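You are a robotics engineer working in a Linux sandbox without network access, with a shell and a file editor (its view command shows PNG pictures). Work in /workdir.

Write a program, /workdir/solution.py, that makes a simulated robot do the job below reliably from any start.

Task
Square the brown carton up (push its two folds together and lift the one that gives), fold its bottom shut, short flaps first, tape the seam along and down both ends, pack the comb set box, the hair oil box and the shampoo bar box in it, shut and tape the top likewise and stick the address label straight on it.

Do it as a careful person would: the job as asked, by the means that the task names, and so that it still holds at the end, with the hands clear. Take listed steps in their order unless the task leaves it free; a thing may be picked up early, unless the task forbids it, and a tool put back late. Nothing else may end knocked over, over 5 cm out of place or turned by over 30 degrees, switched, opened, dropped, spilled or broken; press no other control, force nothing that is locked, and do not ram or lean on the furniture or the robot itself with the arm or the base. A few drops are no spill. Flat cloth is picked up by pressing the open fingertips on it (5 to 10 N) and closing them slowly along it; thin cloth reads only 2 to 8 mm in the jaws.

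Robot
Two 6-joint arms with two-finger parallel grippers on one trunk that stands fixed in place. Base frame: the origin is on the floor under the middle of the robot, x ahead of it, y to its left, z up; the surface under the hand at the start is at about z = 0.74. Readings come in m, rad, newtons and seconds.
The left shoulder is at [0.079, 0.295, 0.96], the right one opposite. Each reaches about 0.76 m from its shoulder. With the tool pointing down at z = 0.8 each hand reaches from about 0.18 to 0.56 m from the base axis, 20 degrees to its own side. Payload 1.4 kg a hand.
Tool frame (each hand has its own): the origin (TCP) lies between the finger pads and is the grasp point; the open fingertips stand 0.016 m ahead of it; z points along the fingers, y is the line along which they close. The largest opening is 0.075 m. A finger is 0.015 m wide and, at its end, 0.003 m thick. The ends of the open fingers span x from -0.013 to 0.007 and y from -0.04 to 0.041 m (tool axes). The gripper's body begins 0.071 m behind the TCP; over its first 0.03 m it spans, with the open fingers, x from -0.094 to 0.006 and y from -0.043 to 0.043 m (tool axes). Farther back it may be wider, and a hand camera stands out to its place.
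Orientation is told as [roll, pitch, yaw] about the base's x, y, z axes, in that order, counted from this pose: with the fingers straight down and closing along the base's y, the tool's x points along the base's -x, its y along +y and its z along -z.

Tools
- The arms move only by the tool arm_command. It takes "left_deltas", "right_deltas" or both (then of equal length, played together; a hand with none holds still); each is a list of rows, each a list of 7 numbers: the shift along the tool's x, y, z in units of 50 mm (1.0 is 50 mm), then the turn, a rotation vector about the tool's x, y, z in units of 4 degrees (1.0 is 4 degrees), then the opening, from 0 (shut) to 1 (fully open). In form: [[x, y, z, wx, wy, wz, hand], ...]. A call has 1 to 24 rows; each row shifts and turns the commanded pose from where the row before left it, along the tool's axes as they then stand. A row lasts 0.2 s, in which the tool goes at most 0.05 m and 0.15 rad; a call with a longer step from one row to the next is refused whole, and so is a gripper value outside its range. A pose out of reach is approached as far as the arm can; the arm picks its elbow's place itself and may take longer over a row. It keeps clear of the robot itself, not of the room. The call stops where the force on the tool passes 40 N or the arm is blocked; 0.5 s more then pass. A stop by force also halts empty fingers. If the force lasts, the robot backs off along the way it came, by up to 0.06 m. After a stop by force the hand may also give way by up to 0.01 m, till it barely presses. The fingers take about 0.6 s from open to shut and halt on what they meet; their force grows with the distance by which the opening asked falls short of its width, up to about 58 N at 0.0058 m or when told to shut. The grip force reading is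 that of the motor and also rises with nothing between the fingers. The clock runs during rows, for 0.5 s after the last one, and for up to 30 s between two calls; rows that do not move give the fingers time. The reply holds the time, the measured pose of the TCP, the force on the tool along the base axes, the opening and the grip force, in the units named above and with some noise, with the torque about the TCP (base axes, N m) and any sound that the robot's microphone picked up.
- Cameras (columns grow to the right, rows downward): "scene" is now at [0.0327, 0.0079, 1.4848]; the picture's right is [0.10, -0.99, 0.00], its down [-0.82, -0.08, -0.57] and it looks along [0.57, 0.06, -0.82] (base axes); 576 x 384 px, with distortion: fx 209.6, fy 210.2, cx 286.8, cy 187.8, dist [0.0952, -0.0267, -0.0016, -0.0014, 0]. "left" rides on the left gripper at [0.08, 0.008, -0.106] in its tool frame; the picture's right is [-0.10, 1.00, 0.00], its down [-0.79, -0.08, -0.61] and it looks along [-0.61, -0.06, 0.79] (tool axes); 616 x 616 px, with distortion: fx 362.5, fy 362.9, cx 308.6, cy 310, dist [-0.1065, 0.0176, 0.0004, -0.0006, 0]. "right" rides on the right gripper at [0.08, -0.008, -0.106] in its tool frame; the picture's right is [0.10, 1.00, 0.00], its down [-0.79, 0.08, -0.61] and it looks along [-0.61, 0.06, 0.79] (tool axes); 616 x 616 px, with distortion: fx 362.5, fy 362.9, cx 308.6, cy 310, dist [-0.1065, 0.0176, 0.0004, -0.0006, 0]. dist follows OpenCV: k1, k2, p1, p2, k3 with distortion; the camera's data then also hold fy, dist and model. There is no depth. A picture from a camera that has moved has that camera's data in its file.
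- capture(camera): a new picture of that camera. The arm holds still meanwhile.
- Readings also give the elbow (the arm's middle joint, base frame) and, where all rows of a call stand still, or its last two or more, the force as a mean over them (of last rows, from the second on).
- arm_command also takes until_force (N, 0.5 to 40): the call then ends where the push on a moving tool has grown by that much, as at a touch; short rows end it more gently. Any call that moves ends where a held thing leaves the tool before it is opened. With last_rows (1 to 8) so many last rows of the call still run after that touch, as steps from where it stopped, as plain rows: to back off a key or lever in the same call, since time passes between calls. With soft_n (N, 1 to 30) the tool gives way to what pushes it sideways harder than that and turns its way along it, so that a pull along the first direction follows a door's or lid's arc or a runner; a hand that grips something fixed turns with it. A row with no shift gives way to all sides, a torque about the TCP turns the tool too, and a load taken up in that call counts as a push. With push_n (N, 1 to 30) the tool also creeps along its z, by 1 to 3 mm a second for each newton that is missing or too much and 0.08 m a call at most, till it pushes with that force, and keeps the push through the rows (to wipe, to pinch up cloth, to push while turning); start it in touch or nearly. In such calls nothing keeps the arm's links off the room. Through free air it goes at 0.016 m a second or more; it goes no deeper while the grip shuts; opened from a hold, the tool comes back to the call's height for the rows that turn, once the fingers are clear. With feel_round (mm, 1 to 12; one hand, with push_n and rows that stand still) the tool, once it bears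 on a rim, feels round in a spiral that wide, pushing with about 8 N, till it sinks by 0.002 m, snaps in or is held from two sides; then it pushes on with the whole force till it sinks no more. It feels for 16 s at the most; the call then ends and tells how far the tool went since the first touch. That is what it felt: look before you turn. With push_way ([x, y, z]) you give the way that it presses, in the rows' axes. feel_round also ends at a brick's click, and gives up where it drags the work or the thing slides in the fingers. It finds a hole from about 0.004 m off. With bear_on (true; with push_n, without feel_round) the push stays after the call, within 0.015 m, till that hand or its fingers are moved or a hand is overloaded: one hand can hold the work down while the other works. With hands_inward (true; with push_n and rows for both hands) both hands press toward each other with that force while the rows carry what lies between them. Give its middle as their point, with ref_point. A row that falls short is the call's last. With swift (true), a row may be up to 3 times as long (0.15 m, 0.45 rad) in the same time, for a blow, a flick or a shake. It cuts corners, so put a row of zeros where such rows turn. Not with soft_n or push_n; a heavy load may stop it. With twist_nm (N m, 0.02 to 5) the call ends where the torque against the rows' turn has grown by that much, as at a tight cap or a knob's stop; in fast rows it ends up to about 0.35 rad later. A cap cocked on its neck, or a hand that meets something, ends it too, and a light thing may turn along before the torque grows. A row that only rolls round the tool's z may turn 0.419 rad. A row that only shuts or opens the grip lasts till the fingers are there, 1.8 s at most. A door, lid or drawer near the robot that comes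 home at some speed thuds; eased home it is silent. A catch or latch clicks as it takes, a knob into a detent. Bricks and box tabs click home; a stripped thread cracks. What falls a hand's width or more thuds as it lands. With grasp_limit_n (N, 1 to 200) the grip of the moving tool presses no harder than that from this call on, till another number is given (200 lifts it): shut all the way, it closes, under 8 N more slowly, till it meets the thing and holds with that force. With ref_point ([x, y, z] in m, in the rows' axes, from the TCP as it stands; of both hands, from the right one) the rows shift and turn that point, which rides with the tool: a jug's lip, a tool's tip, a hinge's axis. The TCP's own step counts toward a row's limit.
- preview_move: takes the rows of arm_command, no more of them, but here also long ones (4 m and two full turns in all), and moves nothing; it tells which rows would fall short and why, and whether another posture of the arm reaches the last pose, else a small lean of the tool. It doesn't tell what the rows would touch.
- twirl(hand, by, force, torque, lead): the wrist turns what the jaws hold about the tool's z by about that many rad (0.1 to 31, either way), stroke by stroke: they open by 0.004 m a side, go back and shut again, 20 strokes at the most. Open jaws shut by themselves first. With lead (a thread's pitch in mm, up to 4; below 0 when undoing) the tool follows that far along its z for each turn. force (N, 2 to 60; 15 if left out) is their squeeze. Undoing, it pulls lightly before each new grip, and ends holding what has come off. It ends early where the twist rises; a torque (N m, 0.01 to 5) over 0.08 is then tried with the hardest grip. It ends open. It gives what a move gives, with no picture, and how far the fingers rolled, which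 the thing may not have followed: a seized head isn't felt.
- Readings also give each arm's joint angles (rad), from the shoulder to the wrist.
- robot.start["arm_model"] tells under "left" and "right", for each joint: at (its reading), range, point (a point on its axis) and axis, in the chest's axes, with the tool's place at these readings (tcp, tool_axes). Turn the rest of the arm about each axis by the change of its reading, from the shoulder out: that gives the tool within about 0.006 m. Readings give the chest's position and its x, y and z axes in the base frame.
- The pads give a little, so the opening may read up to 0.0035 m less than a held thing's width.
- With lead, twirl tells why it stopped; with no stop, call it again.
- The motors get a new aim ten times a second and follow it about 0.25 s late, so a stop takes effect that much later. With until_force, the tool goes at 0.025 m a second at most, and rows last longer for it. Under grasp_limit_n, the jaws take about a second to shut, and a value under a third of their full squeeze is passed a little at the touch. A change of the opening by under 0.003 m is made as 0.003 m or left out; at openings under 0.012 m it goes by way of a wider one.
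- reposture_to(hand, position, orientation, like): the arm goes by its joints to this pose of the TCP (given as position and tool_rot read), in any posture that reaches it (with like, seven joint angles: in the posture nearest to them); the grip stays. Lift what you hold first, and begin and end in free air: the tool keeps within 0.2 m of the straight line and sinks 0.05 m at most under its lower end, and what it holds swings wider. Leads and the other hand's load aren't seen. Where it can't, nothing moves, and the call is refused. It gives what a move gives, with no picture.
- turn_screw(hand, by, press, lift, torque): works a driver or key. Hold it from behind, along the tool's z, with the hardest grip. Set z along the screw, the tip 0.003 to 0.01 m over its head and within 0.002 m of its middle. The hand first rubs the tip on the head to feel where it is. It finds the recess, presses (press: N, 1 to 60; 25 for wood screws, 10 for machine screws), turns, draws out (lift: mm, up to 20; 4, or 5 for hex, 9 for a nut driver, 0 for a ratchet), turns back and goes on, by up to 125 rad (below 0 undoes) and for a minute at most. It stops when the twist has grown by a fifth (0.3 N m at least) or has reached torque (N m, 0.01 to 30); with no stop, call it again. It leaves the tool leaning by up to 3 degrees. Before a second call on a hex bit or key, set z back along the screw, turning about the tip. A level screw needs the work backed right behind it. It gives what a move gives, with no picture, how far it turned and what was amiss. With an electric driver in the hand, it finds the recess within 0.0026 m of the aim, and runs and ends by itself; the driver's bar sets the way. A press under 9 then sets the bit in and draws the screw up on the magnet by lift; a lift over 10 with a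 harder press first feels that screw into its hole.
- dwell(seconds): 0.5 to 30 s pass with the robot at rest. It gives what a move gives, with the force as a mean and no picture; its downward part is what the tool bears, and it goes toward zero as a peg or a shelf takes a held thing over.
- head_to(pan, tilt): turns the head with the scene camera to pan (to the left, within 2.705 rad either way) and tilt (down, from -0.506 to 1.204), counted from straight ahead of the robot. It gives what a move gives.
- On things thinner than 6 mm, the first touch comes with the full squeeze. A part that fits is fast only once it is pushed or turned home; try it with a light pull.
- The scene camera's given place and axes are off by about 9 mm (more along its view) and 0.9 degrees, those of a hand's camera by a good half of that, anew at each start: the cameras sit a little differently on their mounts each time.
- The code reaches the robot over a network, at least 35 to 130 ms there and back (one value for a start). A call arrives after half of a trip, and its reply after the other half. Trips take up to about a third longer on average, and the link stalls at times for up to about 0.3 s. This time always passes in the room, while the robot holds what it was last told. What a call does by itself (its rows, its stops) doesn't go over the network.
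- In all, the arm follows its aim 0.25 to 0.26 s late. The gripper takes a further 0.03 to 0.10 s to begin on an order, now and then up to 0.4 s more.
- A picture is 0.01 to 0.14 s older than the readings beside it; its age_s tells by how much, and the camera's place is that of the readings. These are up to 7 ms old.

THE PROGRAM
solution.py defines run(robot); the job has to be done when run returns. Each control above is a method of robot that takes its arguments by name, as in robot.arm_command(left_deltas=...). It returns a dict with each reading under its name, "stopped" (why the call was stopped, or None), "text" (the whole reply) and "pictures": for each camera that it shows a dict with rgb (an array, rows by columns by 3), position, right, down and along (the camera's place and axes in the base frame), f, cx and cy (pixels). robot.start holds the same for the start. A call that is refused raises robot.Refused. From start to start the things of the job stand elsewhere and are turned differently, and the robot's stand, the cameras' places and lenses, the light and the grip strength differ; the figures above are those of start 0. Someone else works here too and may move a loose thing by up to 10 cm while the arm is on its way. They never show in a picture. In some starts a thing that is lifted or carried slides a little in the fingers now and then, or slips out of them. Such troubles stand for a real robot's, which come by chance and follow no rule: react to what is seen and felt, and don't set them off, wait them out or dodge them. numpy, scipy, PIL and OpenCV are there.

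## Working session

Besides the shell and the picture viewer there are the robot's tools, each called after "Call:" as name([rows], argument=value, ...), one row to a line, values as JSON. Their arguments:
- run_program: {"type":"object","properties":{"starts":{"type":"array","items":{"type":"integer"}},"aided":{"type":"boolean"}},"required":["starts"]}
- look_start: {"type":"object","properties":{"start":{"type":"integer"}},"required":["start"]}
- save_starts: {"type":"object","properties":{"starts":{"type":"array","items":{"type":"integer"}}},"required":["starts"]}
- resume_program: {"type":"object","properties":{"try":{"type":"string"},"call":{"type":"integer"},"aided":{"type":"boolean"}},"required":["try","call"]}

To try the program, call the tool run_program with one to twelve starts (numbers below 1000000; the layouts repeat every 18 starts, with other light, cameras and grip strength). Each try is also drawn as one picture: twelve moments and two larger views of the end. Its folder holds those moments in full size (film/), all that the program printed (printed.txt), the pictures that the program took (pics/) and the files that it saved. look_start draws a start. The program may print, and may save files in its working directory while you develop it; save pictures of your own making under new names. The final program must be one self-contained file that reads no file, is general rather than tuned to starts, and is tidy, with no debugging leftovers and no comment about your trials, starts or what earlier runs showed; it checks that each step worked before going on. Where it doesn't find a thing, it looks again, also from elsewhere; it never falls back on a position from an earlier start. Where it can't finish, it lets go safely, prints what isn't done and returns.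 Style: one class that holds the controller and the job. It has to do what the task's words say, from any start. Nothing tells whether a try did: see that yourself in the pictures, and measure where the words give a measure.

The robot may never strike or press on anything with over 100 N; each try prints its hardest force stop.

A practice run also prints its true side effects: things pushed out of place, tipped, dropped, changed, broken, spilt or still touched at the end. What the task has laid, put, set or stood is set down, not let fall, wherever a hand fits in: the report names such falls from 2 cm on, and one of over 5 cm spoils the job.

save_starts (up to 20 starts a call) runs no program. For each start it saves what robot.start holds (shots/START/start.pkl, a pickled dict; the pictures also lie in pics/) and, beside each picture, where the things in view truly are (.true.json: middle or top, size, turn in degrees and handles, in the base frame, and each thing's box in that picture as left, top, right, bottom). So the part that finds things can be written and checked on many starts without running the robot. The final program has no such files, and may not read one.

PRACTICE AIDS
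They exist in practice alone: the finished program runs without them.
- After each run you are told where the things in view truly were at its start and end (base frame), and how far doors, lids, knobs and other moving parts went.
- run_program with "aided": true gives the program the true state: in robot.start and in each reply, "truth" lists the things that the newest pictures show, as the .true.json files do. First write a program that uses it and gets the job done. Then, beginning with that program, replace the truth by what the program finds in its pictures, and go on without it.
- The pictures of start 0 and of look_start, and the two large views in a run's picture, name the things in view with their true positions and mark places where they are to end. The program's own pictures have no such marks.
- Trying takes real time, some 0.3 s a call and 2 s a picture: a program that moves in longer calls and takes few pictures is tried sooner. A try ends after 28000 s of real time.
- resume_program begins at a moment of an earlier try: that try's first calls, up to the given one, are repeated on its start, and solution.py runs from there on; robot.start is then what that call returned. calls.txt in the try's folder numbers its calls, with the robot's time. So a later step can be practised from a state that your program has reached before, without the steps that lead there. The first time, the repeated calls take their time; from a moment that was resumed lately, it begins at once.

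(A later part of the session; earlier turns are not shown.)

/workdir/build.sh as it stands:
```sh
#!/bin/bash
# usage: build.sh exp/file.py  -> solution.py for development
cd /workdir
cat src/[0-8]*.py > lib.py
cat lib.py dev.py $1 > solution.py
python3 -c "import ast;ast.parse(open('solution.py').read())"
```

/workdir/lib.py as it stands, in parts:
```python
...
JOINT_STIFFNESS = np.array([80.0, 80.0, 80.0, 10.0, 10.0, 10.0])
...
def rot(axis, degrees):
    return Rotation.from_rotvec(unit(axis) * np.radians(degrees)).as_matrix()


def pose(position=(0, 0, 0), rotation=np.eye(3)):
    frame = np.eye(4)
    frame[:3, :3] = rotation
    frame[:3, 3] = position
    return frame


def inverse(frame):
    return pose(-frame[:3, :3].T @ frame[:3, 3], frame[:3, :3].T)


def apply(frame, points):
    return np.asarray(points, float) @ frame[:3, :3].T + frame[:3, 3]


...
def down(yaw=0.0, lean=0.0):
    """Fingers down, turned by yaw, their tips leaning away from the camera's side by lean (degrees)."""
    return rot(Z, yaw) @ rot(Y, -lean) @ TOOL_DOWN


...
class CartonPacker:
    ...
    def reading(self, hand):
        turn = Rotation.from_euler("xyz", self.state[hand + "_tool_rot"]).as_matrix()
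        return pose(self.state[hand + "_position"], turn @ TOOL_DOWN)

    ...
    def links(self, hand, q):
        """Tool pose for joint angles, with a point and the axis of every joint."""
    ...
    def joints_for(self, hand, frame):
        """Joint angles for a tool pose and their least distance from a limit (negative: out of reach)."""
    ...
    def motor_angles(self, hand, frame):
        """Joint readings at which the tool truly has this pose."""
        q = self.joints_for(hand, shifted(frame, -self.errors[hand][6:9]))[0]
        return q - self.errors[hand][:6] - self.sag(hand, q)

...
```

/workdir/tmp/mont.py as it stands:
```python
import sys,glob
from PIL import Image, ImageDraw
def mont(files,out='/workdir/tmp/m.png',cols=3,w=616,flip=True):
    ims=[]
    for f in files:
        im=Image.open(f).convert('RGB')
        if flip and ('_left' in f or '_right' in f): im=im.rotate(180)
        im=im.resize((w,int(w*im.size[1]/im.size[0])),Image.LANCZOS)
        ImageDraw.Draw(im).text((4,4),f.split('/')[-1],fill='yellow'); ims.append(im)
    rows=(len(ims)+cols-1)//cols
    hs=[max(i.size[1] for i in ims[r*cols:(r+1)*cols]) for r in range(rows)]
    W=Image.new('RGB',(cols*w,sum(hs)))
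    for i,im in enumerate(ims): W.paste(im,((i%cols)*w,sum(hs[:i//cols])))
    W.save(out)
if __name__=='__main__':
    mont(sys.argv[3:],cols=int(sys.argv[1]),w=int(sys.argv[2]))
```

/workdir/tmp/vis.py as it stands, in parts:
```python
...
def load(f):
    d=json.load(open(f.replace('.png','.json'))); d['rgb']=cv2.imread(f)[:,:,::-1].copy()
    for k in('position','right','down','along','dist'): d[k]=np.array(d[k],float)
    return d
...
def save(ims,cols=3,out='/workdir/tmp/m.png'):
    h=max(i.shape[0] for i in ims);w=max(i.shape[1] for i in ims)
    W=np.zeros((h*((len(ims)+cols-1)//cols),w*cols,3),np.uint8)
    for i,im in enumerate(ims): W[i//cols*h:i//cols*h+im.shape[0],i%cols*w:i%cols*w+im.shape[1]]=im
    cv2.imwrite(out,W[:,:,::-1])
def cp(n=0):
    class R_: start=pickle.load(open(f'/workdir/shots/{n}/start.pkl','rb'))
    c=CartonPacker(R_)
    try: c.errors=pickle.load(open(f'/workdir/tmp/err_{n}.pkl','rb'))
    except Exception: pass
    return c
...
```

```bash
cd /workdir; cat src/00_head.py src/10_motion.py; cat dev.py; cat exp/g1.py
```

```text
"""Square up, fold, tape, pack and label a brown carton with two arms."""
import itertools

import numpy as np
import cv2
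from scipy.sparse import coo_matrix
from scipy.sparse.csgraph import connected_components
from scipy.spatial.transform import Rotation

HANDS = ("left", "right")
SIDE = {"left": 1.0, "right": -1.0}
TOOL_DOWN = np.diag([-1.0, 1.0, -1.0])
X, Y, Z = np.eye(3)
JOINT_LOW = np.array([-2.583, -1.536, 0.035, -1.536, 0.035, -2.059])
JOINT_HIGH = np.array([3.019, 2.059, 3.054, 1.536, 3.107, 2.059])
FULL_OPENING = 0.075
TIP = np.array([-0.002, 0.0, 0.016])
JOINT_FLEX = np.array([0, 0.0012, 0, 0.0075, 0.016, 0.016])
JOINT_STIFFNESS = np.array([80.0, 80.0, 80.0, 10.0, 10.0, 10.0])
JOINT_FRICTION = np.array([0.004, 0.010, 0.010, 0.007, 0.007, 0.006])


def unit(v):
    v = np.asarray(v, float)
    return v / np.linalg.norm(v)


def rot(axis, degrees):
    return Rotation.from_rotvec(unit(axis) * np.radians(degrees)).as_matrix()


def pose(position=(0, 0, 0), rotation=np.eye(3)):
    frame = np.eye(4)
    frame[:3, :3] = rotation
    frame[:3, 3] = position
    return frame


def inverse(frame):
    return pose(-frame[:3, :3].T @ frame[:3, 3], frame[:3, :3].T)


def apply(frame, points):
    return np.asarray(points, float) @ frame[:3, :3].T + frame[:3, 3]


def shifted(frame, shift):
    return pose(frame[:3, 3] + np.asarray(shift, float), frame[:3, :3])


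def turn_between(a, b):
    """Rotation vector, in the axes of frame a, that turns it into frame b."""
    return Rotation.from_matrix(a[:3, :3].T @ b[:3, :3]).as_rotvec()


def blend(a, b, t):
    turn = Rotation.from_rotvec(turn_between(a, b) * t).as_matrix()
    return pose(a[:3, 3] + t * (b[:3, 3] - a[:3, 3]), a[:3, :3] @ turn)


def tool_axes(fingers, camera_side):
    """Tool rotation with z along `fingers` and x (the camera's side) towards `camera_side`."""
    z = unit(fingers)
    x = unit(np.asarray(camera_side, float) - z * np.dot(z, camera_side))
    return np.column_stack([x, np.cross(z, x), z])


def down(yaw=0.0, lean=0.0):
    """Fingers down, turned by yaw, their tips leaning away from the camera's side by lean (degrees)."""
    return rot(Z, yaw) @ rot(Y, -lean) @ TOOL_DOWN


def tip_at(point, rotation):
    """Tool pose that puts the fingertips at a point."""
    return pose(np.asarray(point, float) - rotation @ TIP, rotation)


def newton_step(residuals, x, nudge=1e-4):
    """One Gauss-Newton step towards the least squares of a function."""
    here = residuals(x)
    slopes = np.column_stack([(residuals(x + nudge * e) - here) / nudge for e in np.eye(len(x))])
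    return -np.linalg.solve(slopes.T @ slopes, slopes.T @ here)


class Failed(Exception):
    """A step of the job could not be done."""


class CartonPacker:
    def __init__(self, robot):
        self.robot = robot
        self.state = robot.start
        self.chest = np.array(self.state["chest position"], float)
        self.command = {h: self.reading(h) for h in HANDS}
        self.aim = dict(self.command)
        self.opening = {h: self.width(h) for h in HANDS}
        self.push = {h: np.zeros(3) for h in HANDS}
        self.errors = {"left": np.zeros(15), "right": np.zeros(15), "scene": np.zeros(6)}
        self.mount = {h: inverse(self.command[h]) @ self.given_frame(self.state["pictures"][h]) for h in HANDS}
        self.drag = {h: np.zeros(6) for h in HANDS}

    # ------------------------------------------------------------------ kinematics

    def reading(self, hand):
        turn = Rotation.from_euler("xyz", self.state[hand + "_tool_rot"]).as_matrix()
        return pose(self.state[hand + "_position"], turn @ TOOL_DOWN)

    def force(self, hand):
        return np.array(self.state[hand + "_contact_force"], float)

    def width(self, hand):
        return self.state[hand + "_gripper_width"]

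    def links(self, hand, q):
        """Tool pose for joint angles, with a point and the axis of every joint."""
        side = SIDE[hand]
        offsets = ((0.06, 0.3 * side, 0), (0.02, 0, 0), (0, 0, 0.264), (-0.06, 0, 0.245), (0, 0, -0.074), (0, 0, 0))
        local_axes = (-side * Z, Y, Y, Y, side * X, side * Z)
        point, turn, points, axes = self.chest, np.eye(3), [], []
        for offset, axis, angle in zip(offsets, local_axes, q - (0, 0, 0, np.pi, np.pi / 2, 0)):
            point = point + turn @ offset
            points.append(point)
            axes.append(turn @ axis)
            turn = turn @ cv2.Rodrigues(axis * angle)[0]
        turn = turn @ TOOL_DOWN
        return pose(point + turn @ (0.044, 0, 0.1663), turn), np.array(points), np.array(axes)

    def joints_for(self, hand, frame):
        """Joint angles for a tool pose and their least distance from a limit (negative: out of reach)."""
        side = SIDE[hand]
        wrist = apply(frame, (-0.044, 0, -0.1663)) - self.chest - (0.06, 0.3 * side, 0)
        azimuth = np.arctan2(wrist[1], wrist[0])
        c, s = np.cos(azimuth), np.sin(azimuth)
        m = np.array([[c, s, 0], [-s, c, 0], [0, 0, 1]]) @ frame[:3, :3] @ TOOL_DOWN
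        pitch = np.pi + np.arctan2(m[0, 2], m[2, 2])
        if pitch > 1.7 * np.pi:
            pitch -= 2 * np.pi
        sway = -np.arcsin(np.clip(m[1, 2], -1, 1))
        roll = np.arctan2(m[1, 0], m[1, 1])
        out = np.hypot(wrist[0], wrist[1]) - 0.02 - 0.074 * np.sin(pitch)
        up = wrist[2] - 0.074 * np.cos(pitch)
        upper, fore = 0.264, np.hypot(0.245, 0.06)
        cosine = (out ** 2 + up ** 2 - upper ** 2 - fore ** 2) / (2 * upper * fore)
        bend = np.arccos(np.clip(cosine, -1, 1))
        shoulder = np.arctan2(out, up) - np.arctan2(fore * np.sin(bend), upper + fore * np.cos(bend))
        elbow = bend + np.arctan2(0.06, 0.245)
        q = np.array([-side * azimuth, shoulder, elbow, pitch - shoulder - elbow, np.pi / 2 + side * sway, side * roll])
        margin = min(np.min(q - JOINT_LOW), np.min(JOINT_HIGH - q), 4 * (0.985 - cosine))
        return q, margin

    def sag(self, hand, q):
        """How far the hand's weight bends each joint beyond its reading."""
        frame, points, axes = self.links(hand, q)
        torques = np.cross(apply(frame, (-0.04, 0, -0.13)) - points, (0, 0, -11.0))
        return JOINT_FLEX * np.sum(torques * axes, axis=1)

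    def true_pose(self, hand, q, errors=None):
        errors = self.errors[hand] if errors is None else errors
        return shifted(self.links(hand, q + errors[:6] + self.sag(hand, q))[0], errors[6:9])

    def motor_angles(self, hand, frame):
        """Joint readings at which the tool truly has this pose."""
        q = self.joints_for(hand, shifted(frame, -self.errors[hand][6:9]))[0]
        return q - self.errors[hand][:6] - self.sag(hand, q)

    def tool(self, hand):
        return self.true_pose(hand, self.joints_for(hand, self.reading(hand))[0])

    def reach(self, hand, frames):
        """The least margin to the joints' limits over these tool poses."""
        worst = np.inf
        for frame in frames:
            q, margin = self.joints_for(hand, shifted(frame, -self.errors[hand][6:9]))
            q = q - self.errors[hand][:6]
            worst = min(worst, margin, np.min(q - JOINT_LOW), np.min(JOINT_HIGH - q))
        return worst

    # ------------------------------------------------------------------ motion

    def call(self, name, **arguments):
        reply = getattr(self.robot, name)(**arguments)
        if "time_s" in reply:
            self.state = reply
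        return reply

    def move(self, left=None, right=None, speed=1.0, **options):
        """Lead the hands through waypoints.

        A waypoint is a tool pose, an opening (m), a force for the fingertips to exert (N), or a tuple of these.
        """
        paths = {h: p if isinstance(p, list) else [p] for h, p in zip(HANDS, (left, right)) if p is not None}
        rows = {h: [] for h in paths}
        at = {h: (self.opening[h], self.push[h], self.aim[h]) for h in paths}
        for i in range(max(map(len, paths.values()))):
            goals, count = {h: list(at[h]) for h in paths}, 1
            for h, path in paths.items():
                entry = path[min(i, len(path) - 1)]
                for part in entry if isinstance(entry, tuple) else (entry,):
                    goals[h][np.ndim(part)] = part
                size = max(np.linalg.norm(goals[h][2][:3, 3] - at[h][2][:3, 3]) / 0.035,
                           np.linalg.norm(turn_between(at[h][2], goals[h][2])) / 0.11)
                size += np.linalg.norm(goals[h][1] - at[h][1]) / 6
                count = max(count, int(np.ceil(size / speed - 1e-6)))
            for h in paths:
                for t in np.arange(1, count + 1) / count:
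                    rows[h].append((goals[h][0], at[h][1] + t * (goals[h][1] - at[h][1]), blend(at[h][2], goals[h][2], t)))
            at = goals
        return self.play(rows, **options)

    def play(self, rows, **options):
        """Send rows of (opening, force, pose); returns why the motion was stopped, or None."""
        for first in range(0, len(next(iter(rows.values()))), 24):
            deltas = {}
            for h, listed in rows.items():
                deltas[h + "_deltas"] = []
                before = self.motor_angles(h, self.aim[h])
                for self.opening[h], self.push[h], self.aim[h] in listed[first:first + 24]:
                    q = self.motor_angles(h, self.aim[h])
                    self.drag[h] = np.clip(self.drag[h] + 2 * (q - before), -JOINT_FRICTION, JOINT_FRICTION)
                    deltas[h + "_deltas"].append(self.row(h, q))
                    before = q
            stopped = self.call("arm_command", **deltas, **options)["stopped"]
            if stopped:
                for h in rows:
                    self.command[h], self.aim[h] = self.reading(h), self.tool(h)
                    self.drag[h], self.push[h] = np.zeros(6), np.zeros(3)
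                return stopped
        return None

    def row(self, hand, q):
        """The row that commands these joint readings, with allowance for friction and for the force to exert."""
        frame, points, axes = self.links(hand, q)
        torques = np.sum(axes * np.cross(apply(frame, TIP) - points, self.push[hand]), axis=1)
        q = q + self.drag[hand] + torques / JOINT_STIFFNESS
        frame = self.links(hand, np.clip(q, JOINT_LOW + 0.002, JOINT_HIGH - 0.002))[0]
        shift = apply(inverse(self.command[hand]), frame[:3, 3])
        turn = turn_between(self.command[hand], frame)
        part = 1 / max(1.0, np.linalg.norm(shift) / 0.049, np.linalg.norm(turn) / 0.148)
        self.command[hand] = blend(self.command[hand], frame, part)
        opening = np.clip(self.opening[hand] / FULL_OPENING, 0, 1)
        return [float(v) for v in (*(part * shift / 0.05), *(part * np.degrees(turn) / 4), opening)]

    def miss(self, hand):
        """Where the fingertips are, counted from where they are meant to be."""
        return apply(self.tool(hand), TIP) - apply(self.aim[hand], TIP)

    def settle(self, *hands, tolerance=0.0012):
        """In free air, take up what the joints' friction has left of the last motion."""
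        for _ in range(4):
            off = [h for h in hands if np.linalg.norm(self.miss(h)) > tolerance]
            if not off:
                return
            deltas = {}
            for h in off:
                wanted = self.motor_angles(h, self.aim[h])
                lag = wanted - self.joints_for(h, self.reading(h))[0]
                self.drag[h] = np.clip(self.drag[h] + lag, -JOINT_FRICTION - 0.03, JOINT_FRICTION + 0.03)
                deltas[h + "_deltas"] = [self.row(h, wanted)]
            self.call("arm_command", **deltas)

# development wrapper: logging, resume state
import pickle, time, os, sys
np.set_printoptions(precision=4, suppress=True, linewidth=200)
class Dev(CartonPacker):
    verbose=True
    def __init__(s, robot):
        s.n=0; s.log=[]
        if 'RESUME' in globals():
            s.robot=robot; s.state=robot.start
            run_,name=RESUME.split(); s.load(f'/workdir/runs/{run_}/mark_{name}.pkl')
            if hasattr(robot,'st'): robot.st=dict(s.state)
        else: super().__init__(robot)
    def call(s,name,**k):
        t=time.time()
        r=super().call(name,**k); s.n+=1
        s.log.append((s.n,name,k,{a:b for a,b in r.items() if a not in('pictures',)},{h:s.aim[h].copy() for h in HANDS}))
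        if 'truth' in r and r['truth']: s.truth={x['name']:x for x in r['truth']}
        if s.verbose and name=='arm_command':
            for h in HANDS:
                if h+'_deltas' in k:
                    T=s.tool(h)
                    print(f"#{s.n} {h[0]} t={r['time_s']} aim",s.aim[h][:3,3].round(3),'err',((T[:3,3]-s.aim[h][:3,3])*1000).round(1),np.degrees(T[:3,:3]@turn_between(s.aim[h],T)).round(1),'F',r[h+'_contact_force'],'w',r[h+'_gripper_width'],r[h+'_grasp_force'],(r['stopped'] or '')[:75])
            for l in r['text'].split('\n'):
                if not any(l.startswith(p) for p in('time_s','left_','right_','chest','head pan','left joints allow','right joints allow','stopped in','stops so far')): print('   TEXT',l)
        return r
    def play(s,rows,**o):
        for h,l in rows.items():
            m=[s.joints_for(h,f)[1] for _,_,f in l]
            if min(m)<0:
                i=int(np.argmin(m)); print('!!! UNREACHABLE',h,'row',i,'of',len(m),round(min(m),3),l[i][2][:3,3],s.joints_for(h,l[i][2])[0].round(2))
                if getattr(s,'strict',True): raise Failed('unreachable')
        return super().play(rows,**o)
    def cap(s,c):
        r=s.call('capture',camera=c); return r['pictures'][c]
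    def tell(s,*names,cam='scene'):
        if cam: s.cap(cam)
        out=[]
        for n,t in getattr(s,'truth',{}).items():
            if 'now' in t: out.append(f"{''.join(w[0] for w in n.split()[2:4])}={t['now']:.1f}")
            elif n=='brown carton' or any(k in n for k in names): out.append(f"{n} {t.get('centre')} yaw {t.get('yaw')} tilt {t.get('tilt')}")
        print(f'   #{s.n} TRUTH',' '.join(sorted(out)))
    def mark(s,name):
        d={k:v for k,v in s.__dict__.items() if k not in('robot','log','verbose')}; d['state']={k:v for k,v in s.state.items() if k!='pictures'}
        pickle.dump(d,open(f'mark_{name}.pkl','wb')); print(f'=== MARK {name} at call {s.n}')
    def load(s,path):
        s.__dict__.update(pickle.load(open(path,'rb')))
    def done(s):
        pickle.dump(s.log,open('log.pkl','wb'))
def run(robot):
    c=Dev(robot)
    try: experiment(c)
    finally: c.done()
def begin(c,n=0):
    c.errors=pickle.load(open(f'/workdir/tmp/err_{n}.pkl','rb'))
    for h in HANDS: c.aim[h]=c.tool(h)
def finger(point,R,y=0.0):
    return pose(np.asarray(point,float)-R@(TIP+(0,y,0)),R)
def angles(c,cam='scene',allof=False):
    if cam: c.cap(cam)
    t=c.truth; w=[v['now'] if 'back' not in n else 180-v['now'] for n,v in t.items() if n.endswith('wall')]
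    s=' '.join(sorted(f"{''.join(w[0] for w in n.split()[2:4])}={v['now']:.0f}" for n,v in t.items() if n.endswith('flap') and (allof or abs(v['now'])>.5)))
    b=t.get('brown carton',{})
    return f"W={w[0] if w else -1:.1f} {s} C={b.get('centre')} {b.get('yaw')}/{b.get('tilt')}"
ROLLER=np.array([.142,-.053,.029])
def gun_pose(point,travel,up,phi):
    """gun frame with the roller's centre at point, on a surface with this outward normal"""
    n=-unit(up); t=unit(travel); z=np.cross(t,n)
    R=np.column_stack([n,-t,z])@rot(Z,-phi)
    return pose(np.asarray(point,float)-R@ROLLER,R)
def route(c,h,goal,n=None):
    a=c.motor_angles(h,c.aim[h]);b=c.motor_angles(h,goal)
    n=n or max(2,int(np.abs(a-b).max()/.1)+1)
    return [c.true_pose(h,a+(b-a)*t) for t in np.arange(1,n)/n]+[goal]
def experiment(c):
    begin(c); c.verbose=False
    G=pose((.483,-.404,.74),rot(Z,2))
    grip=pose((-.075,-.018,.024),down(0,10))
    c.move(left=pose((.25,.22,1.0),down(0,10)),right=(shifted(G@grip,(0,0,.09)),.05))
    c.move(right=shifted(G@grip,(0,0,.03)));c.settle('right')
    c.move(right=G@grip,speed=.4);c.settle('right');c.cap('right')
    c.move(right=[0.,0.,0.,0.]);print(c.width('right'),c.state['right_grasp_force'],c.force('right'))
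    c.move(right=shifted(G@grip,(0,0,.15)),speed=.5);print(c.miss('right'),c.force('right'),c.state['right_torque']);c.cap('right')
    c.mark('held')
    def T(x,z,phi,y=-.12): return gun_pose((x,y,.752+.012+z),-X,Z,phi)@grip
    for P in(T(.52,.08,-40),T(.52,0,-40),T(.4,0,-40),T(.4,0,50)):print(P[:3,3],c.joints_for('right',P))
    c.move(right=route(c,'right',T(.52,.08,-40)));print(c.miss('right'),c.force('right'),c.state['right_torque']);c.cap('right');c.cap('scene')
    c.move(left=route(c,'left',tip_at((.42,.02,.83),down(-60,42))));c.cap('left')
    c.mark('above')
```

Call:
run_program(starts=[0], aided=true)

```text
start 0: the program ran to its end; ended at 20 s after 15 calls; force stops 0; side effects: post gun is still touched; picture: runs/024_start0/film.png
truly, at the start (base frame, m): brown carton middle [0.486, -0.035, 0.742], turned -89.0 degrees; comb set box middle [0.358, 0.193, 0.753], turned -91.0 degrees; brown carton inside top [0.441, -0.036, 0.828], turned -89.0 degrees; hair oil box middle [0.429, 0.188, 0.76], turned -95.0 degrees; shampoo bar box middle [0.516, 0.18, 0.756], turned -90.0 degrees; address label middle [0.606, 0.202, 0.815], turned -81.0 degrees; brown carton left bottom flap middle [0.395, -0.002, 0.749], turned to 0.0 degrees (shut 90.0, open 0.0); brown carton front bottom flap middle [0.392, -0.037, 0.742], turned to 0.0 degrees (shut 90.0, open 0.0); brown carton back bottom flap middle [0.396, -0.207, 0.752], turned to 0.0 degrees (shut 90.0, open 0.0); brown carton left wall middle [0.485, 0.0, 0.749], turned to 2.0 degrees (shut 90.0, open 0.0); brown carton back wall middle [0.489, -0.205, 0.752], turned to 178.0 degrees (shut 90.0, open 0.0); label feeder middle [0.632, 0.206, 0.777], turned -81.0 degrees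; brown carton left top flap middle [0.575, 0.002, 0.749], turned to 0.0 degrees (shut 90.0, open 0.0); brown carton front top flap middle [0.58, -0.033, 0.742], turned to 0.0 degrees (shut 90.0, open 0.0); brown carton back top flap middle [0.583, -0.203, 0.752], turned to 0.0 degrees (shut 90.0, open 0.0)
truly, at the end (base frame, m): brown carton middle [0.486, -0.035, 0.742], turned -89.0 degrees; comb set box middle [0.358, 0.193, 0.753], turned -91.0 degrees; brown carton inside top [0.441, -0.036, 0.828], turned -89.0 degrees; hair oil box middle [0.429, 0.188, 0.76], turned -95.0 degrees; shampoo bar box middle [0.516, 0.18, 0.756], turned -90.0 degrees; address label middle [0.606, 0.202, 0.815], turned -81.0 degrees; brown carton left bottom flap middle [0.395, -0.002, 0.749], turned to 0.0 degrees (shut 90.0, open 0.0); red tape gun middle [0.463, -0.123, 0.959], turned -4.0 degrees; brown carton left wall middle [0.485, 0.0, 0.749], turned to 2.0 degrees (shut 90.0, open 0.0); brown carton front bottom flap middle [0.392, -0.037, 0.742], turned to 0.0 degrees (shut 90.0, open 0.0); brown carton left top flap middle [0.575, 0.002, 0.749], turned to 0.0 degrees (shut 90.0, open 0.0); brown carton front top flap middle [0.58, -0.033, 0.742], turned to 0.0 degrees (shut 90.0, open 0.0); brown carton back bottom flap middle [0.396, -0.207, 0.752], turned to 0.0 degrees (shut 90.0, open 0.0); brown carton back wall middle [0.489, -0.205, 0.752], turned to 178.0 degrees (shut 90.0, open 0.0); label feeder middle [0.632, 0.206, 0.777], turned -81.0 degrees; brown carton back top flap middle [0.583, -0.203, 0.752], turned to 0.0 degrees (shut 90.0, open 0.0)
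truly, parts that move: brown carton left bottom flap turns from 90 (shut) to 0 (open) degrees: 0 at the start, 0 to 0 on the way, 0 at the end; brown carton front bottom flap turns from 90 (shut) to 0 (open) degrees: 0 at the start, 0 to 0 on the way, 0 at the end; brown carton back bottom flap turns from 90 (shut) to 0 (open) degrees: 0 at the start, 0 to 0 on the way, 0 at the end; brown carton left wall turns from 90 (shut) to 0 (open) degrees: 2 at the start, 2 to 2 on the way, 2 at the end; brown carton back wall turns from 90 (shut) to 0 (open) degrees: 178 at the start, 178 to 178 on the way, 178 at the end; brown carton left top flap turns from 90 (shut) to 0 (open) degrees: 0 at the start, 0 to 0 on the way, 0 at the end; brown carton front top flap turns from 90 (shut) to 0 (open) degrees: 0 at the start, 0 to 0 on the way, 0 at the end; brown carton back top flap turns from 90 (shut) to 0 (open) degrees: 0 at the start, 0 to 0 on the way, 0 at the end
0.0218 57.3 [-0.8  0.1  1.2]
[-0.014   0.0026 -0.0118] [-0.9  0.9 -7.9] [-0.04, 0.35, -0.02]
=== MARK held at call 10
[ 0.4073 -0.115   1.0327] (array([ 0.0378,  0.2831,  2.1287, -0.1114,  0.2009,  1.7163]), np.float64(0.16589733719136493))
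[ 0.4073 -0.115   0.9527] (array([ 0.0378,  0.5065,  2.2198, -0.4259,  0.2009,  1.7163]), np.float64(0.16589733719136493))
[ 0.2873 -0.115   0.9527] (array([ 0.0569,  0.2151,  2.7469, -0.7198,  0.2155,  1.776 ]), np.float64(0.1805226796169989))
[ 0.5887 -0.115   0.8767] (array([0.026 , 1.6424, 0.2402, 2.0249, 0.1555, 1.6791]), np.float64(-1.1620872742623258))
[ 0.0023  0.0004 -0.0217] [ 3.1 -1.5 -5.1] [0.0, 0.36, -0.01]
=== MARK above at call 15
```

```bash
cd /workdir; cat v.sh; ls runs/024_start0/pics runs/024_start0/film; ./v.sh 3 600 hands scenes f12
```

```text
#!/bin/bash
# v.sh cols width items...  ; item = pic number (14), fN = film moment, 'hands' = all hand pics, 'scenes'; RUN=dir to choose the run
d=${RUN:-$(ls -d /workdir/runs/* | tail -1)}; c=$1; w=$2; shift 2; rm -f /workdir/tmp/m.png; fs=()
for i in "$@"; do
 case $i in
  f*) fs+=($d/film/$(printf %02d ${i#f})_*.png);;
  hands) fs+=($(ls $d/pics/*_left.png $d/pics/*_right.png 2>/dev/null| grep -v /000_));;
  scenes) fs+=($(ls $d/pics/*_scene.png | grep -v /000_));;
  *) fs+=($(ls $d/pics/$(printf %03d $i)_*.png));;
 esac
done
python3 /workdir/tmp/mont.py $c $w "${fs[@]}"
runs/024_start0/film:
00_0s.png
01_0s.png
02_6s.png
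03_6s.png
04_6s.png
05_11s.png
06_11s.png
07_16s.png
08_16s.png
09_16s.png
10_20s.png
11_20s.png

runs/024_start0/pics:
000_left.json
000_left.png
000_right.json
000_right.png
000_scene.json
000_scene.png
008_right.json
008_right.png
012_right.json
012_right.png
014_right.json
014_right.png
015_scene.json
015_scene.png
017_left.json
017_left.pngTraceback (most recent call last):
  File "/workdir/tmp/mont.py", line 16, in <module>
    mont(sys.argv[3:],cols=int(sys.argv[1]),w=int(sys.argv[2]))
    ~~~~^^^^^^^^^^^^^^^^^^^^^^^^^^^^^^^^^^^^^^^^^^^^^^^^^^^^^^^
  File "/workdir/tmp/mont.py", line 6, in mont
    im=Image.open(f).convert('RGB')
       ~~~~~~~~~~^^^
    fp = builtins.open(filename, "rb")
FileNotFoundError: [Errno 2] No such file or directory: '/workdir/runs/024_start0/film/12_*.png'
```

View /workdir/runs/024_start0/film.png

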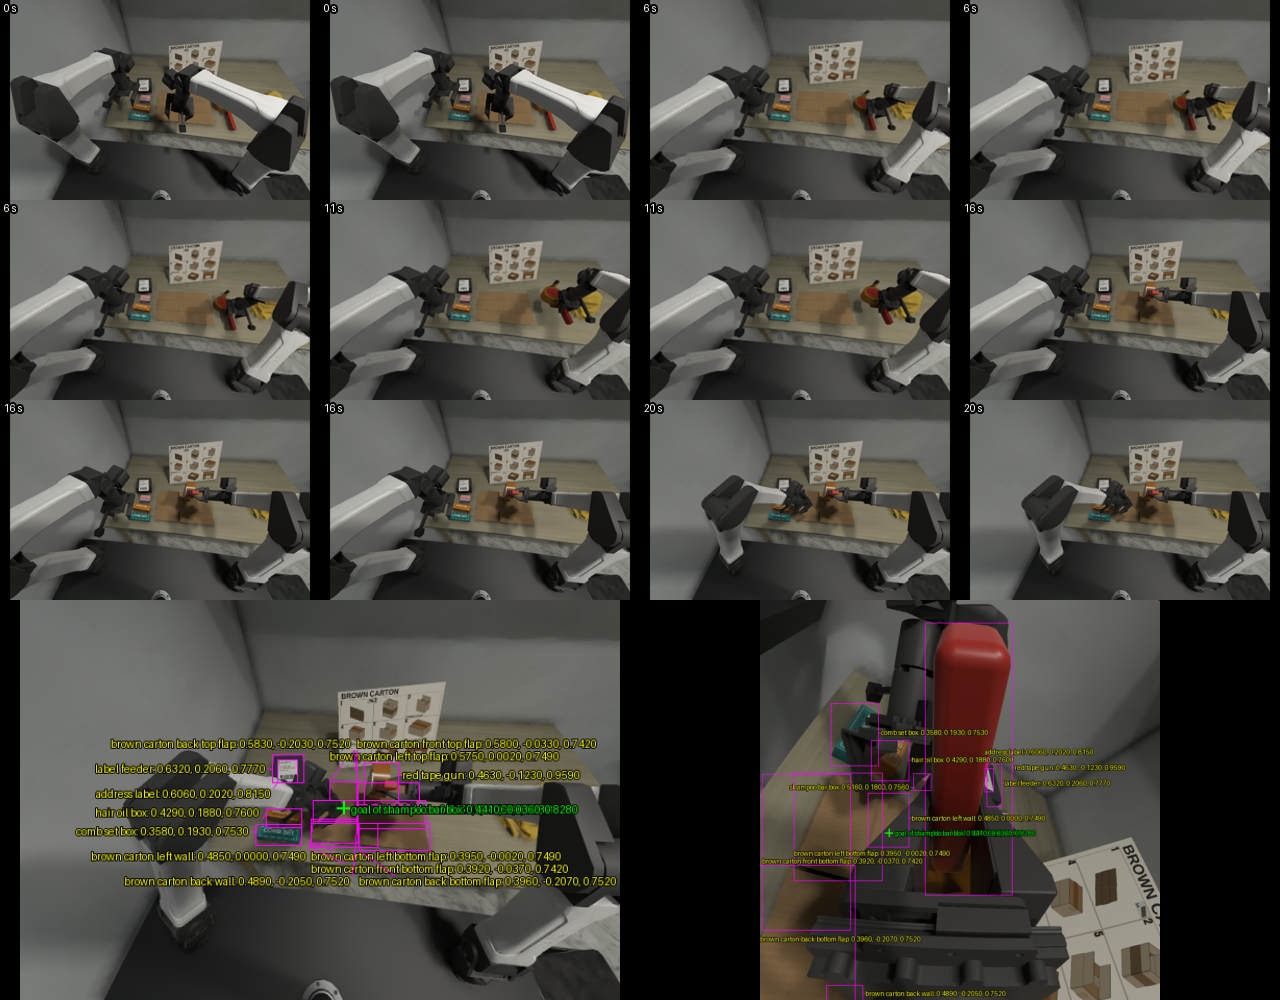

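```bash
cd /workdir; ./v.sh 3 600 hands scenes f11
```

```text
(no output)
```

View /workdir/tmp/m.png

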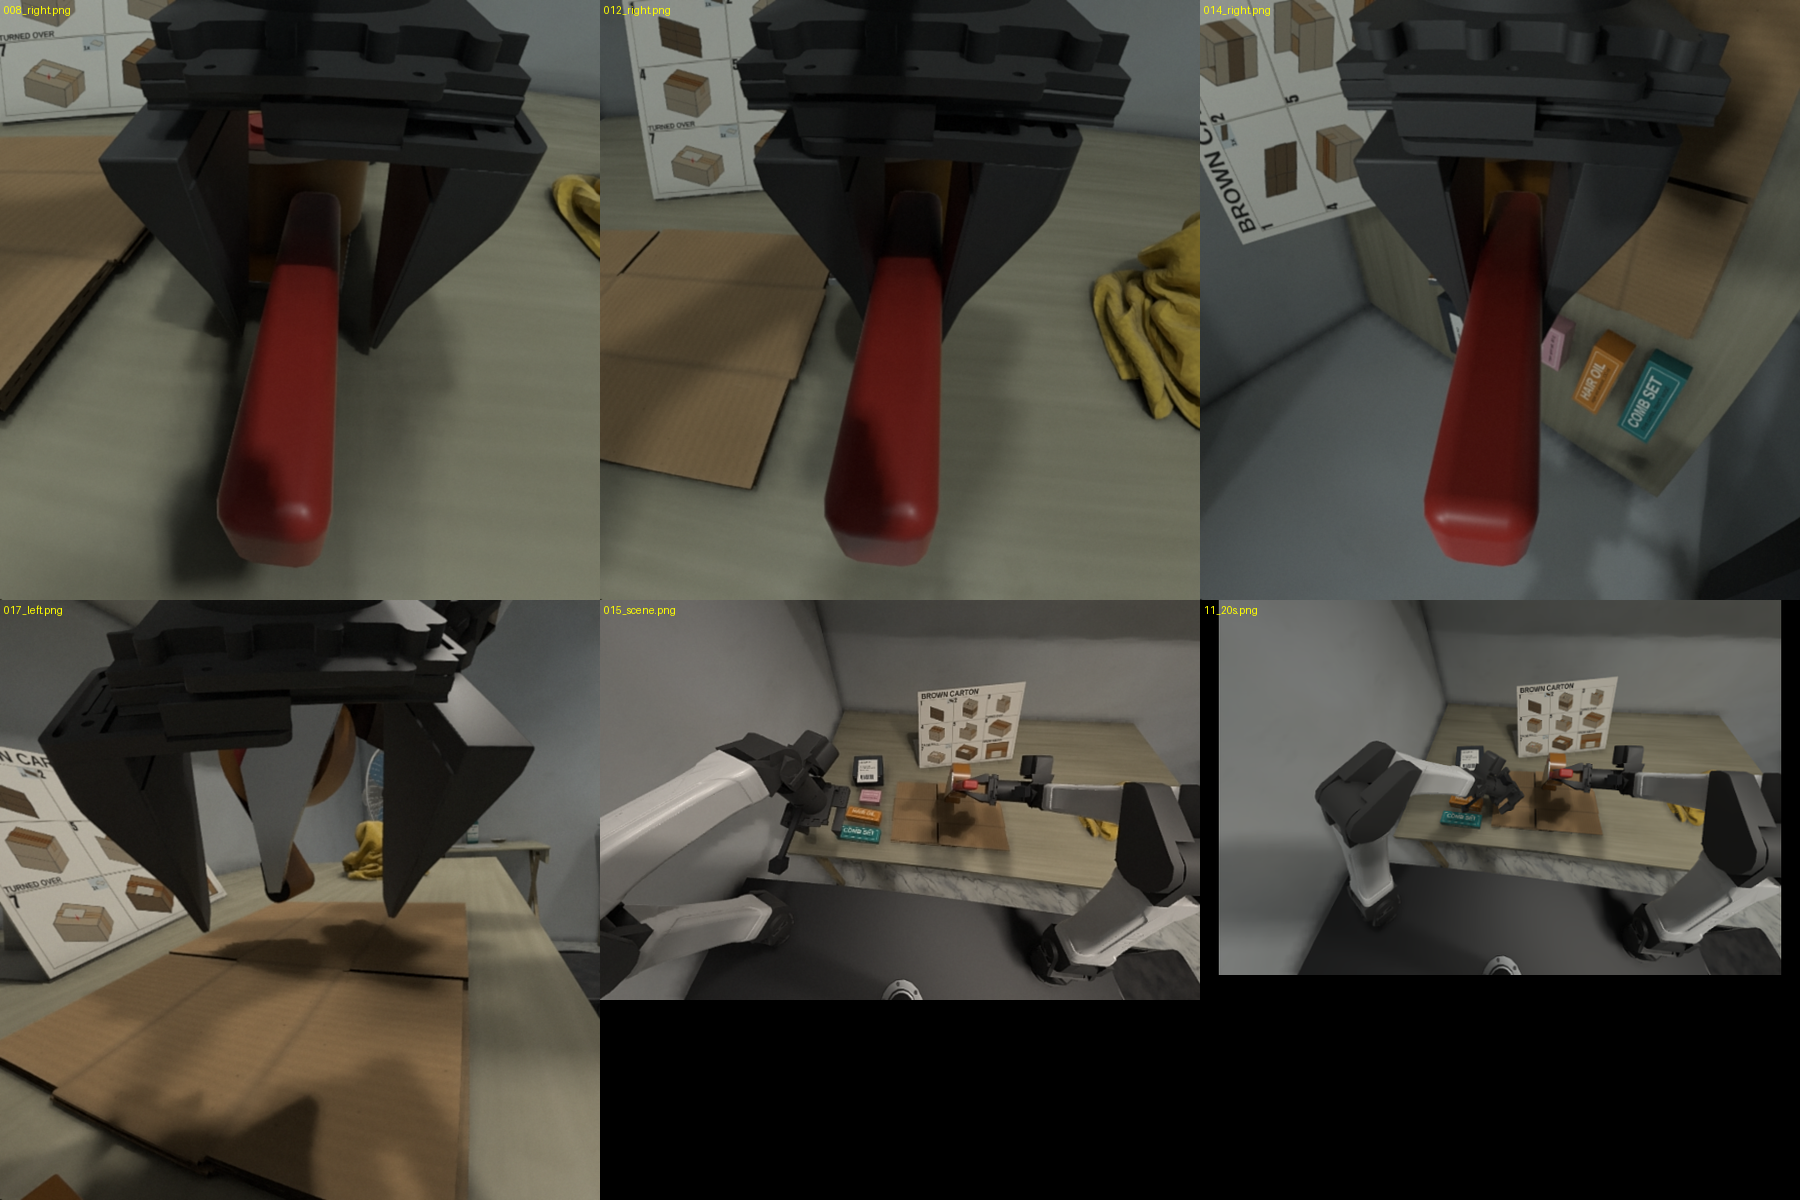

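```bash
cd /workdir; python3 -c "
from PIL import Image
im=Image.open('runs/024_start0/pics/017_left.png').rotate(180).crop((200,80,440,340)).resize((960,1040),Image.LANCZOS)
im=im.point(lambda v:min(255,int(v*1.6)))
im.save('tmp/m.png')"; cat tmp/gun.py | head -40; cat tmp/vis.py
```

```text
from vis import *
c=cp();r='023_start0'
V={i:getview(c,r,i) for i in(2,5,7,10,12,15,17,20)}
def px(x,y): return (615-((x%500)+.5)*616/500+.5,615-((y%500)+.5)*616/500+.5)
G=pose((.483,-.404,.74),rot(Z,2))
for name,d in {'roller top':{2:(335,307),5:(737,287),7:(1292,291),10:(1878,341),12:(370,847),15:(790,822),17:(1228,781),20:(1817,652)},
  'hub top':{2:(196,333),5:(779,349),7:(1232,340),10:(1692,320),12:(347,962),15:(644,820),17:(1326,834),20:(1759,710)}}.items():
    P,e=tri([V[i] for i in d],[px(*p) for p in d.values()]);print(name,apply(inverse(G),P),e.round(1))
ims=[ortho(V[20],G@pose((0,0,.055)),(-.17,.17),(-.08,.08),.0005),ortho(V[20],G@pose((0,0,.04)),(-.17,.17),(-.08,.08),.0005),ortho(V[10],G@pose((0,0,.052)),(0,.17),(-.08,.08),.00025),ortho(V[12],G@pose((0,0,.052)),(0,.17),(-.08,.08),.00025)]
cv2.imwrite('/workdir/tmp/m.png',np.hstack([i[:680] for i in ims])[:,:,::-1])
import sys,json,pickle,numpy as np,cv2
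sys.path.insert(0,'/workdir')
from lib import *
from scipy.optimize import least_squares
np.set_printoptions(precision=4, suppress=True, linewidth=200)
def load(f):
    d=json.load(open(f.replace('.png','.json'))); d['rgb']=cv2.imread(f)[:,:,::-1].copy()
    for k in('position','right','down','along','dist'): d[k]=np.array(d[k],float)
    return d
def camT(d):
    R=np.column_stack([d['right'],d['down'],d['along']]); u,_,v=np.linalg.svd(R); return pose(d['position'],u@v)
def Kof(d): return np.array([[d['f'],0,d['cx']],[0,d['fy'],d['cy']],[0,0,1.]])
def proj(d,P,T=None):
    Q=apply(inverse(camT(d) if T is None else T),np.atleast_2d(P))
    uv=cv2.projectPoints(Q,np.zeros(3),np.zeros(3),Kof(d),d['dist'])[0][:,0]
    uv[(Q[:,2]<.01)|(np.hypot(Q[:,0],Q[:,1])>1.9*Q[:,2])]=np.nan
    return uv
def boxedges(T,s):
    s=np.array(s)/2; E=[]
    for ax in range(3):
        for a in(-1,1):
            for b in(-1,1):
                p=np.zeros(3);p[(ax+1)%3]=a;p[(ax+2)%3]=b;q=p.copy();p[ax]=-1;q[ax]=1
                E.append(apply(T,[p*s,q*s]))
    return E
def draw(im,d,E,col=(0,255,0),T=None,k=1):
    for a,b in E:
        uv=(proj(d,np.linspace(a,b,12),T)+.5)*k-.5
        for p,q in zip(uv[:-1],uv[1:]):
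            if np.isfinite(p).all() and np.isfinite(q).all(): cv2.line(im,tuple((p*16).astype(int)),tuple((q*16).astype(int)),col,1,cv2.LINE_AA,4)
def truth0(n):
    import glob;T={}
    for f in glob.glob(f'/workdir/shots/{n}/pics/*.true.json'):
        for t in json.load(open(f))['things']: T[t['name']]=t
    return T
def save(ims,cols=3,out='/workdir/tmp/m.png'):
    h=max(i.shape[0] for i in ims);w=max(i.shape[1] for i in ims)
    W=np.zeros((h*((len(ims)+cols-1)//cols),w*cols,3),np.uint8)
    for i,im in enumerate(ims): W[i//cols*h:i//cols*h+im.shape[0],i%cols*w:i%cols*w+im.shape[1]]=im
    cv2.imwrite(out,W[:,:,::-1])
def cp(n=0):
    class R_: start=pickle.load(open(f'/workdir/shots/{n}/start.pkl','rb'))
    c=CartonPacker(R_)
    try: c.errors=pickle.load(open(f'/workdir/tmp/err_{n}.pkl','rb'))
    except Exception: pass
    return c
def getview(c,run,i):
    import glob
    f=glob.glob(f'/workdir/runs/{run}/pics/{i:03d}_*.png')[0]
    return c.as_view(f.split('_')[-1][:-4],load(f))
def ortho(v,F,xr,yr,res=.0004,grid=.01,gain=1.6):
    xs=np.arange(xr[1],xr[0],-res);ys=np.arange(yr[1],yr[0],-res)
    P=apply(F,np.stack(np.broadcast_arrays(xs[:,None],ys[None],0*xs[:,None]),-1))
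    uv=np.nan_to_num(CartonPacker.project(v,P),nan=-9).astype(np.float32)
    im=np.clip(cv2.remap(v['rgb'],uv[...,0],uv[...,1],cv2.INTER_CUBIC)*gain,0,255).astype(np.uint8)
    for x in np.arange(np.ceil(xr[0]/grid),xr[1]/grid)*grid:
        for y in np.arange(np.ceil(yr[0]/grid),yr[1]/grid)*grid:
            i,j=int(round((xr[1]-x)/res)),int(round((yr[1]-y)/res)); big=abs(x/.05-round(x/.05))<1e-3 and abs(y/.05-round(y/.05))<1e-3
            cv2.circle(im,(j,i),2 if big else 0,(0,255,255),-1)
            if big: cv2.putText(im,f'{x*100:.0f},{y*100:.0f}',(j+3,i-3),0,.4,(0,255,255))
    return im
def tri(views,pix):
    A=np.zeros((3,3));b=np.zeros(3);L=[]
    for v,p in zip(views,pix):
        d=v['frame'][:3,:3]@CartonPacker.sight_lines(v,p)[0];M=np.eye(3)-np.outer(d,d);A+=M;b+=M@v['frame'][:3,3];L.append((M,v['frame'][:3,3]))
    P=np.linalg.solve(A,b);return P,np.array([np.linalg.norm(M@(P-o)) for M,o in L])*1e3
```

View /workdir/tmp/m.png

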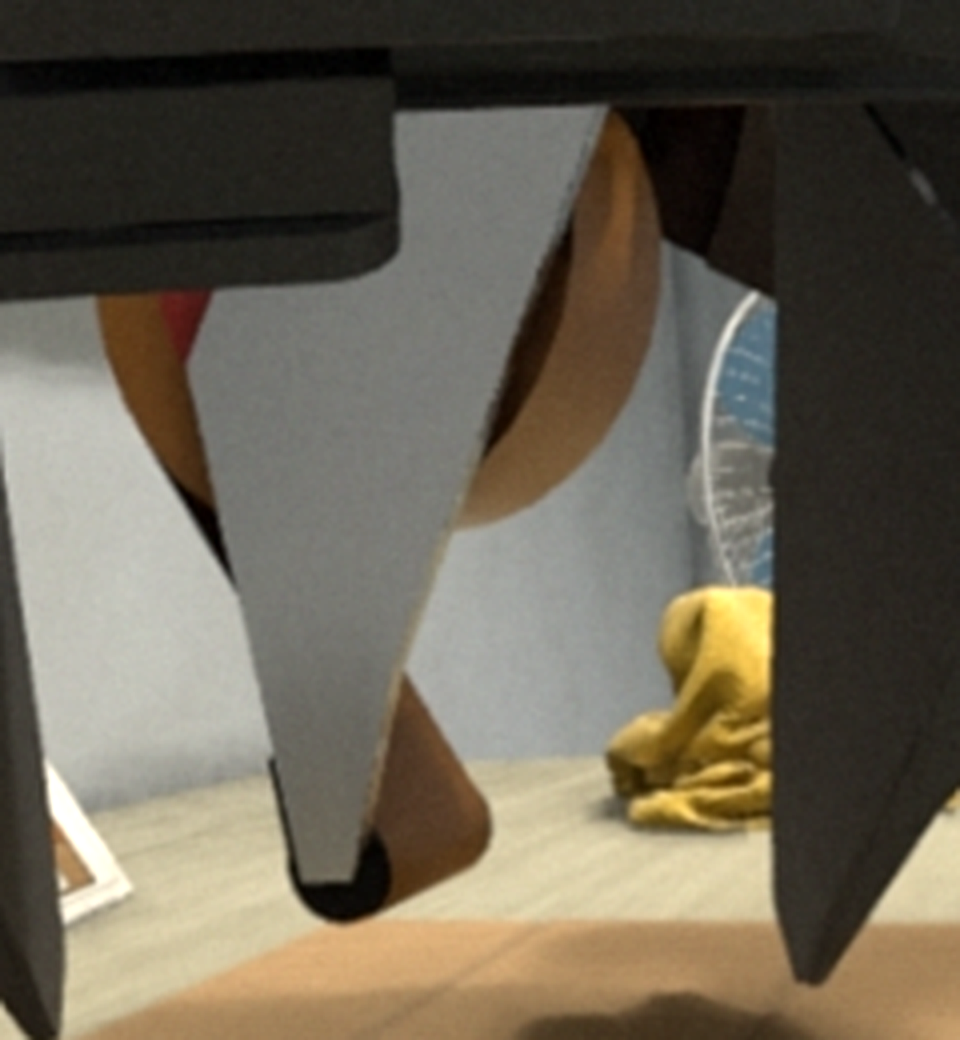

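```bash
cd /workdir; cat > tmp/w.py <<'E'
from vis import *
c=cp();L=pickle.load(open('/workdir/runs/024_start0/log.pkl','rb'))
for n,name,k,r,aim in L:
    if name!='arm_command' or 'right_deltas' not in k: continue
    c.state=r;q=c.joints_for('right',c.reading('right'))[0];qa=c.motor_angles('right',aim['right'])
    F,P,A=c.links('right',q)
    G=pose((.483,-.404,.74),rot(Z,2));grip=pose((-.075,-.018,.024),down(0,10))
    com=apply(F@inverse(grip),(.03,-.005,.027))
    print(n,((q-qa)*JOINT_STIFFNESS).round(2),(np.sum(A*np.cross(com-P,(0,0,-3.5)),1)).round(2),r['right_contact_force'],r['right_torque'])
print(L[-1][3]['text'])
E
cd tmp; python3 w.py; cat fake.py; cat ../b.sh
```

```text
1 [-0.02 -0.27  0.29 -0.02  0.01  0.02] [ 0.    1.54  1.13  0.32  0.17 -0.01] [-6.1, 2.4, -0.8] [-0.04, 0.07, 0.01]
2 [-0.05 -0.3   1.18 -0.13 -0.02 -0.01] [ 0.    1.54  1.04  0.31  0.17 -0.01] [0.2, -0.2, 2.6] [-0.02, 0.08, -0.01]
3 [-0.19  0.39  0.75 -0.05 -0.02 -0.01] [ 0.    1.54  1.02  0.31  0.17 -0.  ] [-4.8, 2.3, 0.6] [-0.07, -0.04, -0.03]
4 [-0.06  0.36 -0.6   0.08 -0.02 -0.01] [ 0.    1.55  1.04  0.31  0.17 -0.01] [-4.3, 1.7, -0.2] [0.03, -0.05, 0.01]
5 [-0.01 -0.16  0.32  0.05 -0.01 -0.  ] [ 0.    1.54  0.98  0.31  0.17 -0.01] [0.6, 0.5, 3.0] [0.02, 0.11, 0.01]
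6 [-0.15 -0.12  0.24 -0.   -0.01 -0.02] [ 0.    1.55  0.99  0.31  0.17 -0.01] [-0.9, 0.2, 1.3] [0.06, 0.04, -0.02]
8 [-0.13 -0.1   0.37 -0.02 -0.01 -0.02] [ 0.    1.55  0.98  0.31  0.17 -0.01] [-0.8, 0.1, 1.2] [0.12, -0.04, 0.03]
9 [-0.03  2.12  0.96  0.33  0.1  -0.02] [0.   1.49 1.11 0.25 0.17 0.  ] [-0.9, 0.9, -7.9] [-0.04, 0.35, -0.02]
11 [0.09 2.09 0.81 0.74 0.47 0.11] [0.   1.42 1.13 0.43 0.42 0.16] [3.1, -1.5, -5.1] [0.0, 0.36, -0.01]
taken
# dry run of solution.py against a kinematic dummy, to catch unreachable poses and typos
import sys,pickle,runpy,numpy as np,os
from scipy.spatial.transform import Rotation as Ro
os.makedirs('/tmp/fake',exist_ok=True); os.chdir('/tmp/fake')
class Fake:
    Refused=Exception
    def __init__(s,n):
        s.start=pickle.load(open(f'/workdir/shots/{n}/start.pkl','rb')); import glob,json; s.start['truth']=[t for f in glob.glob(f'/workdir/shots/{n}/pics/*.true.json') for t in json.load(open(f))['things']]; s.st=dict(s.start); s.st['text']='time_s'
    def arm_command(s,**k):
        s.st=dict(s.st)
        for h in('left','right'):
            R0=np.diag([-1.,1,-1]);p=np.array(s.st[h+'_position']);R=Ro.from_euler('xyz',s.st[h+'_tool_rot']).as_matrix()@R0
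            for r in k.get(h+'_deltas',[]):
                p=p+R@np.array(r[:3])*.05; R=R@Ro.from_rotvec(np.radians(np.array(r[3:6])*4)).as_matrix(); s.st[h+'_gripper_width']=r[6]*.075
            s.st[h+'_position']=list(p); s.st[h+'_tool_rot']=list(Ro.from_matrix(R@R0).as_euler('xyz'))
        return s.st
    def capture(s,camera): return dict(stopped=None,text='',pictures={camera:s.start['pictures'][camera]})
    def __getattr__(s,n): return lambda **k:s.st
g=runpy.run_path('/workdir/solution.py'); g['Dev'].verbose=False; g['Dev'].strict=False
g['run'](Fake(int(sys.argv[1]) if len(sys.argv)>1 else 0))
#!/bin/bash
# build + dry run
cd /workdir; ./build.sh $1 && OMP_NUM_THREADS=1 python3 tmp/fake.py ${2:-0} 2>&1 | grep -E "UNREACH|Error|line " | cut -c1-200 | head -${3:-12}; echo built
```

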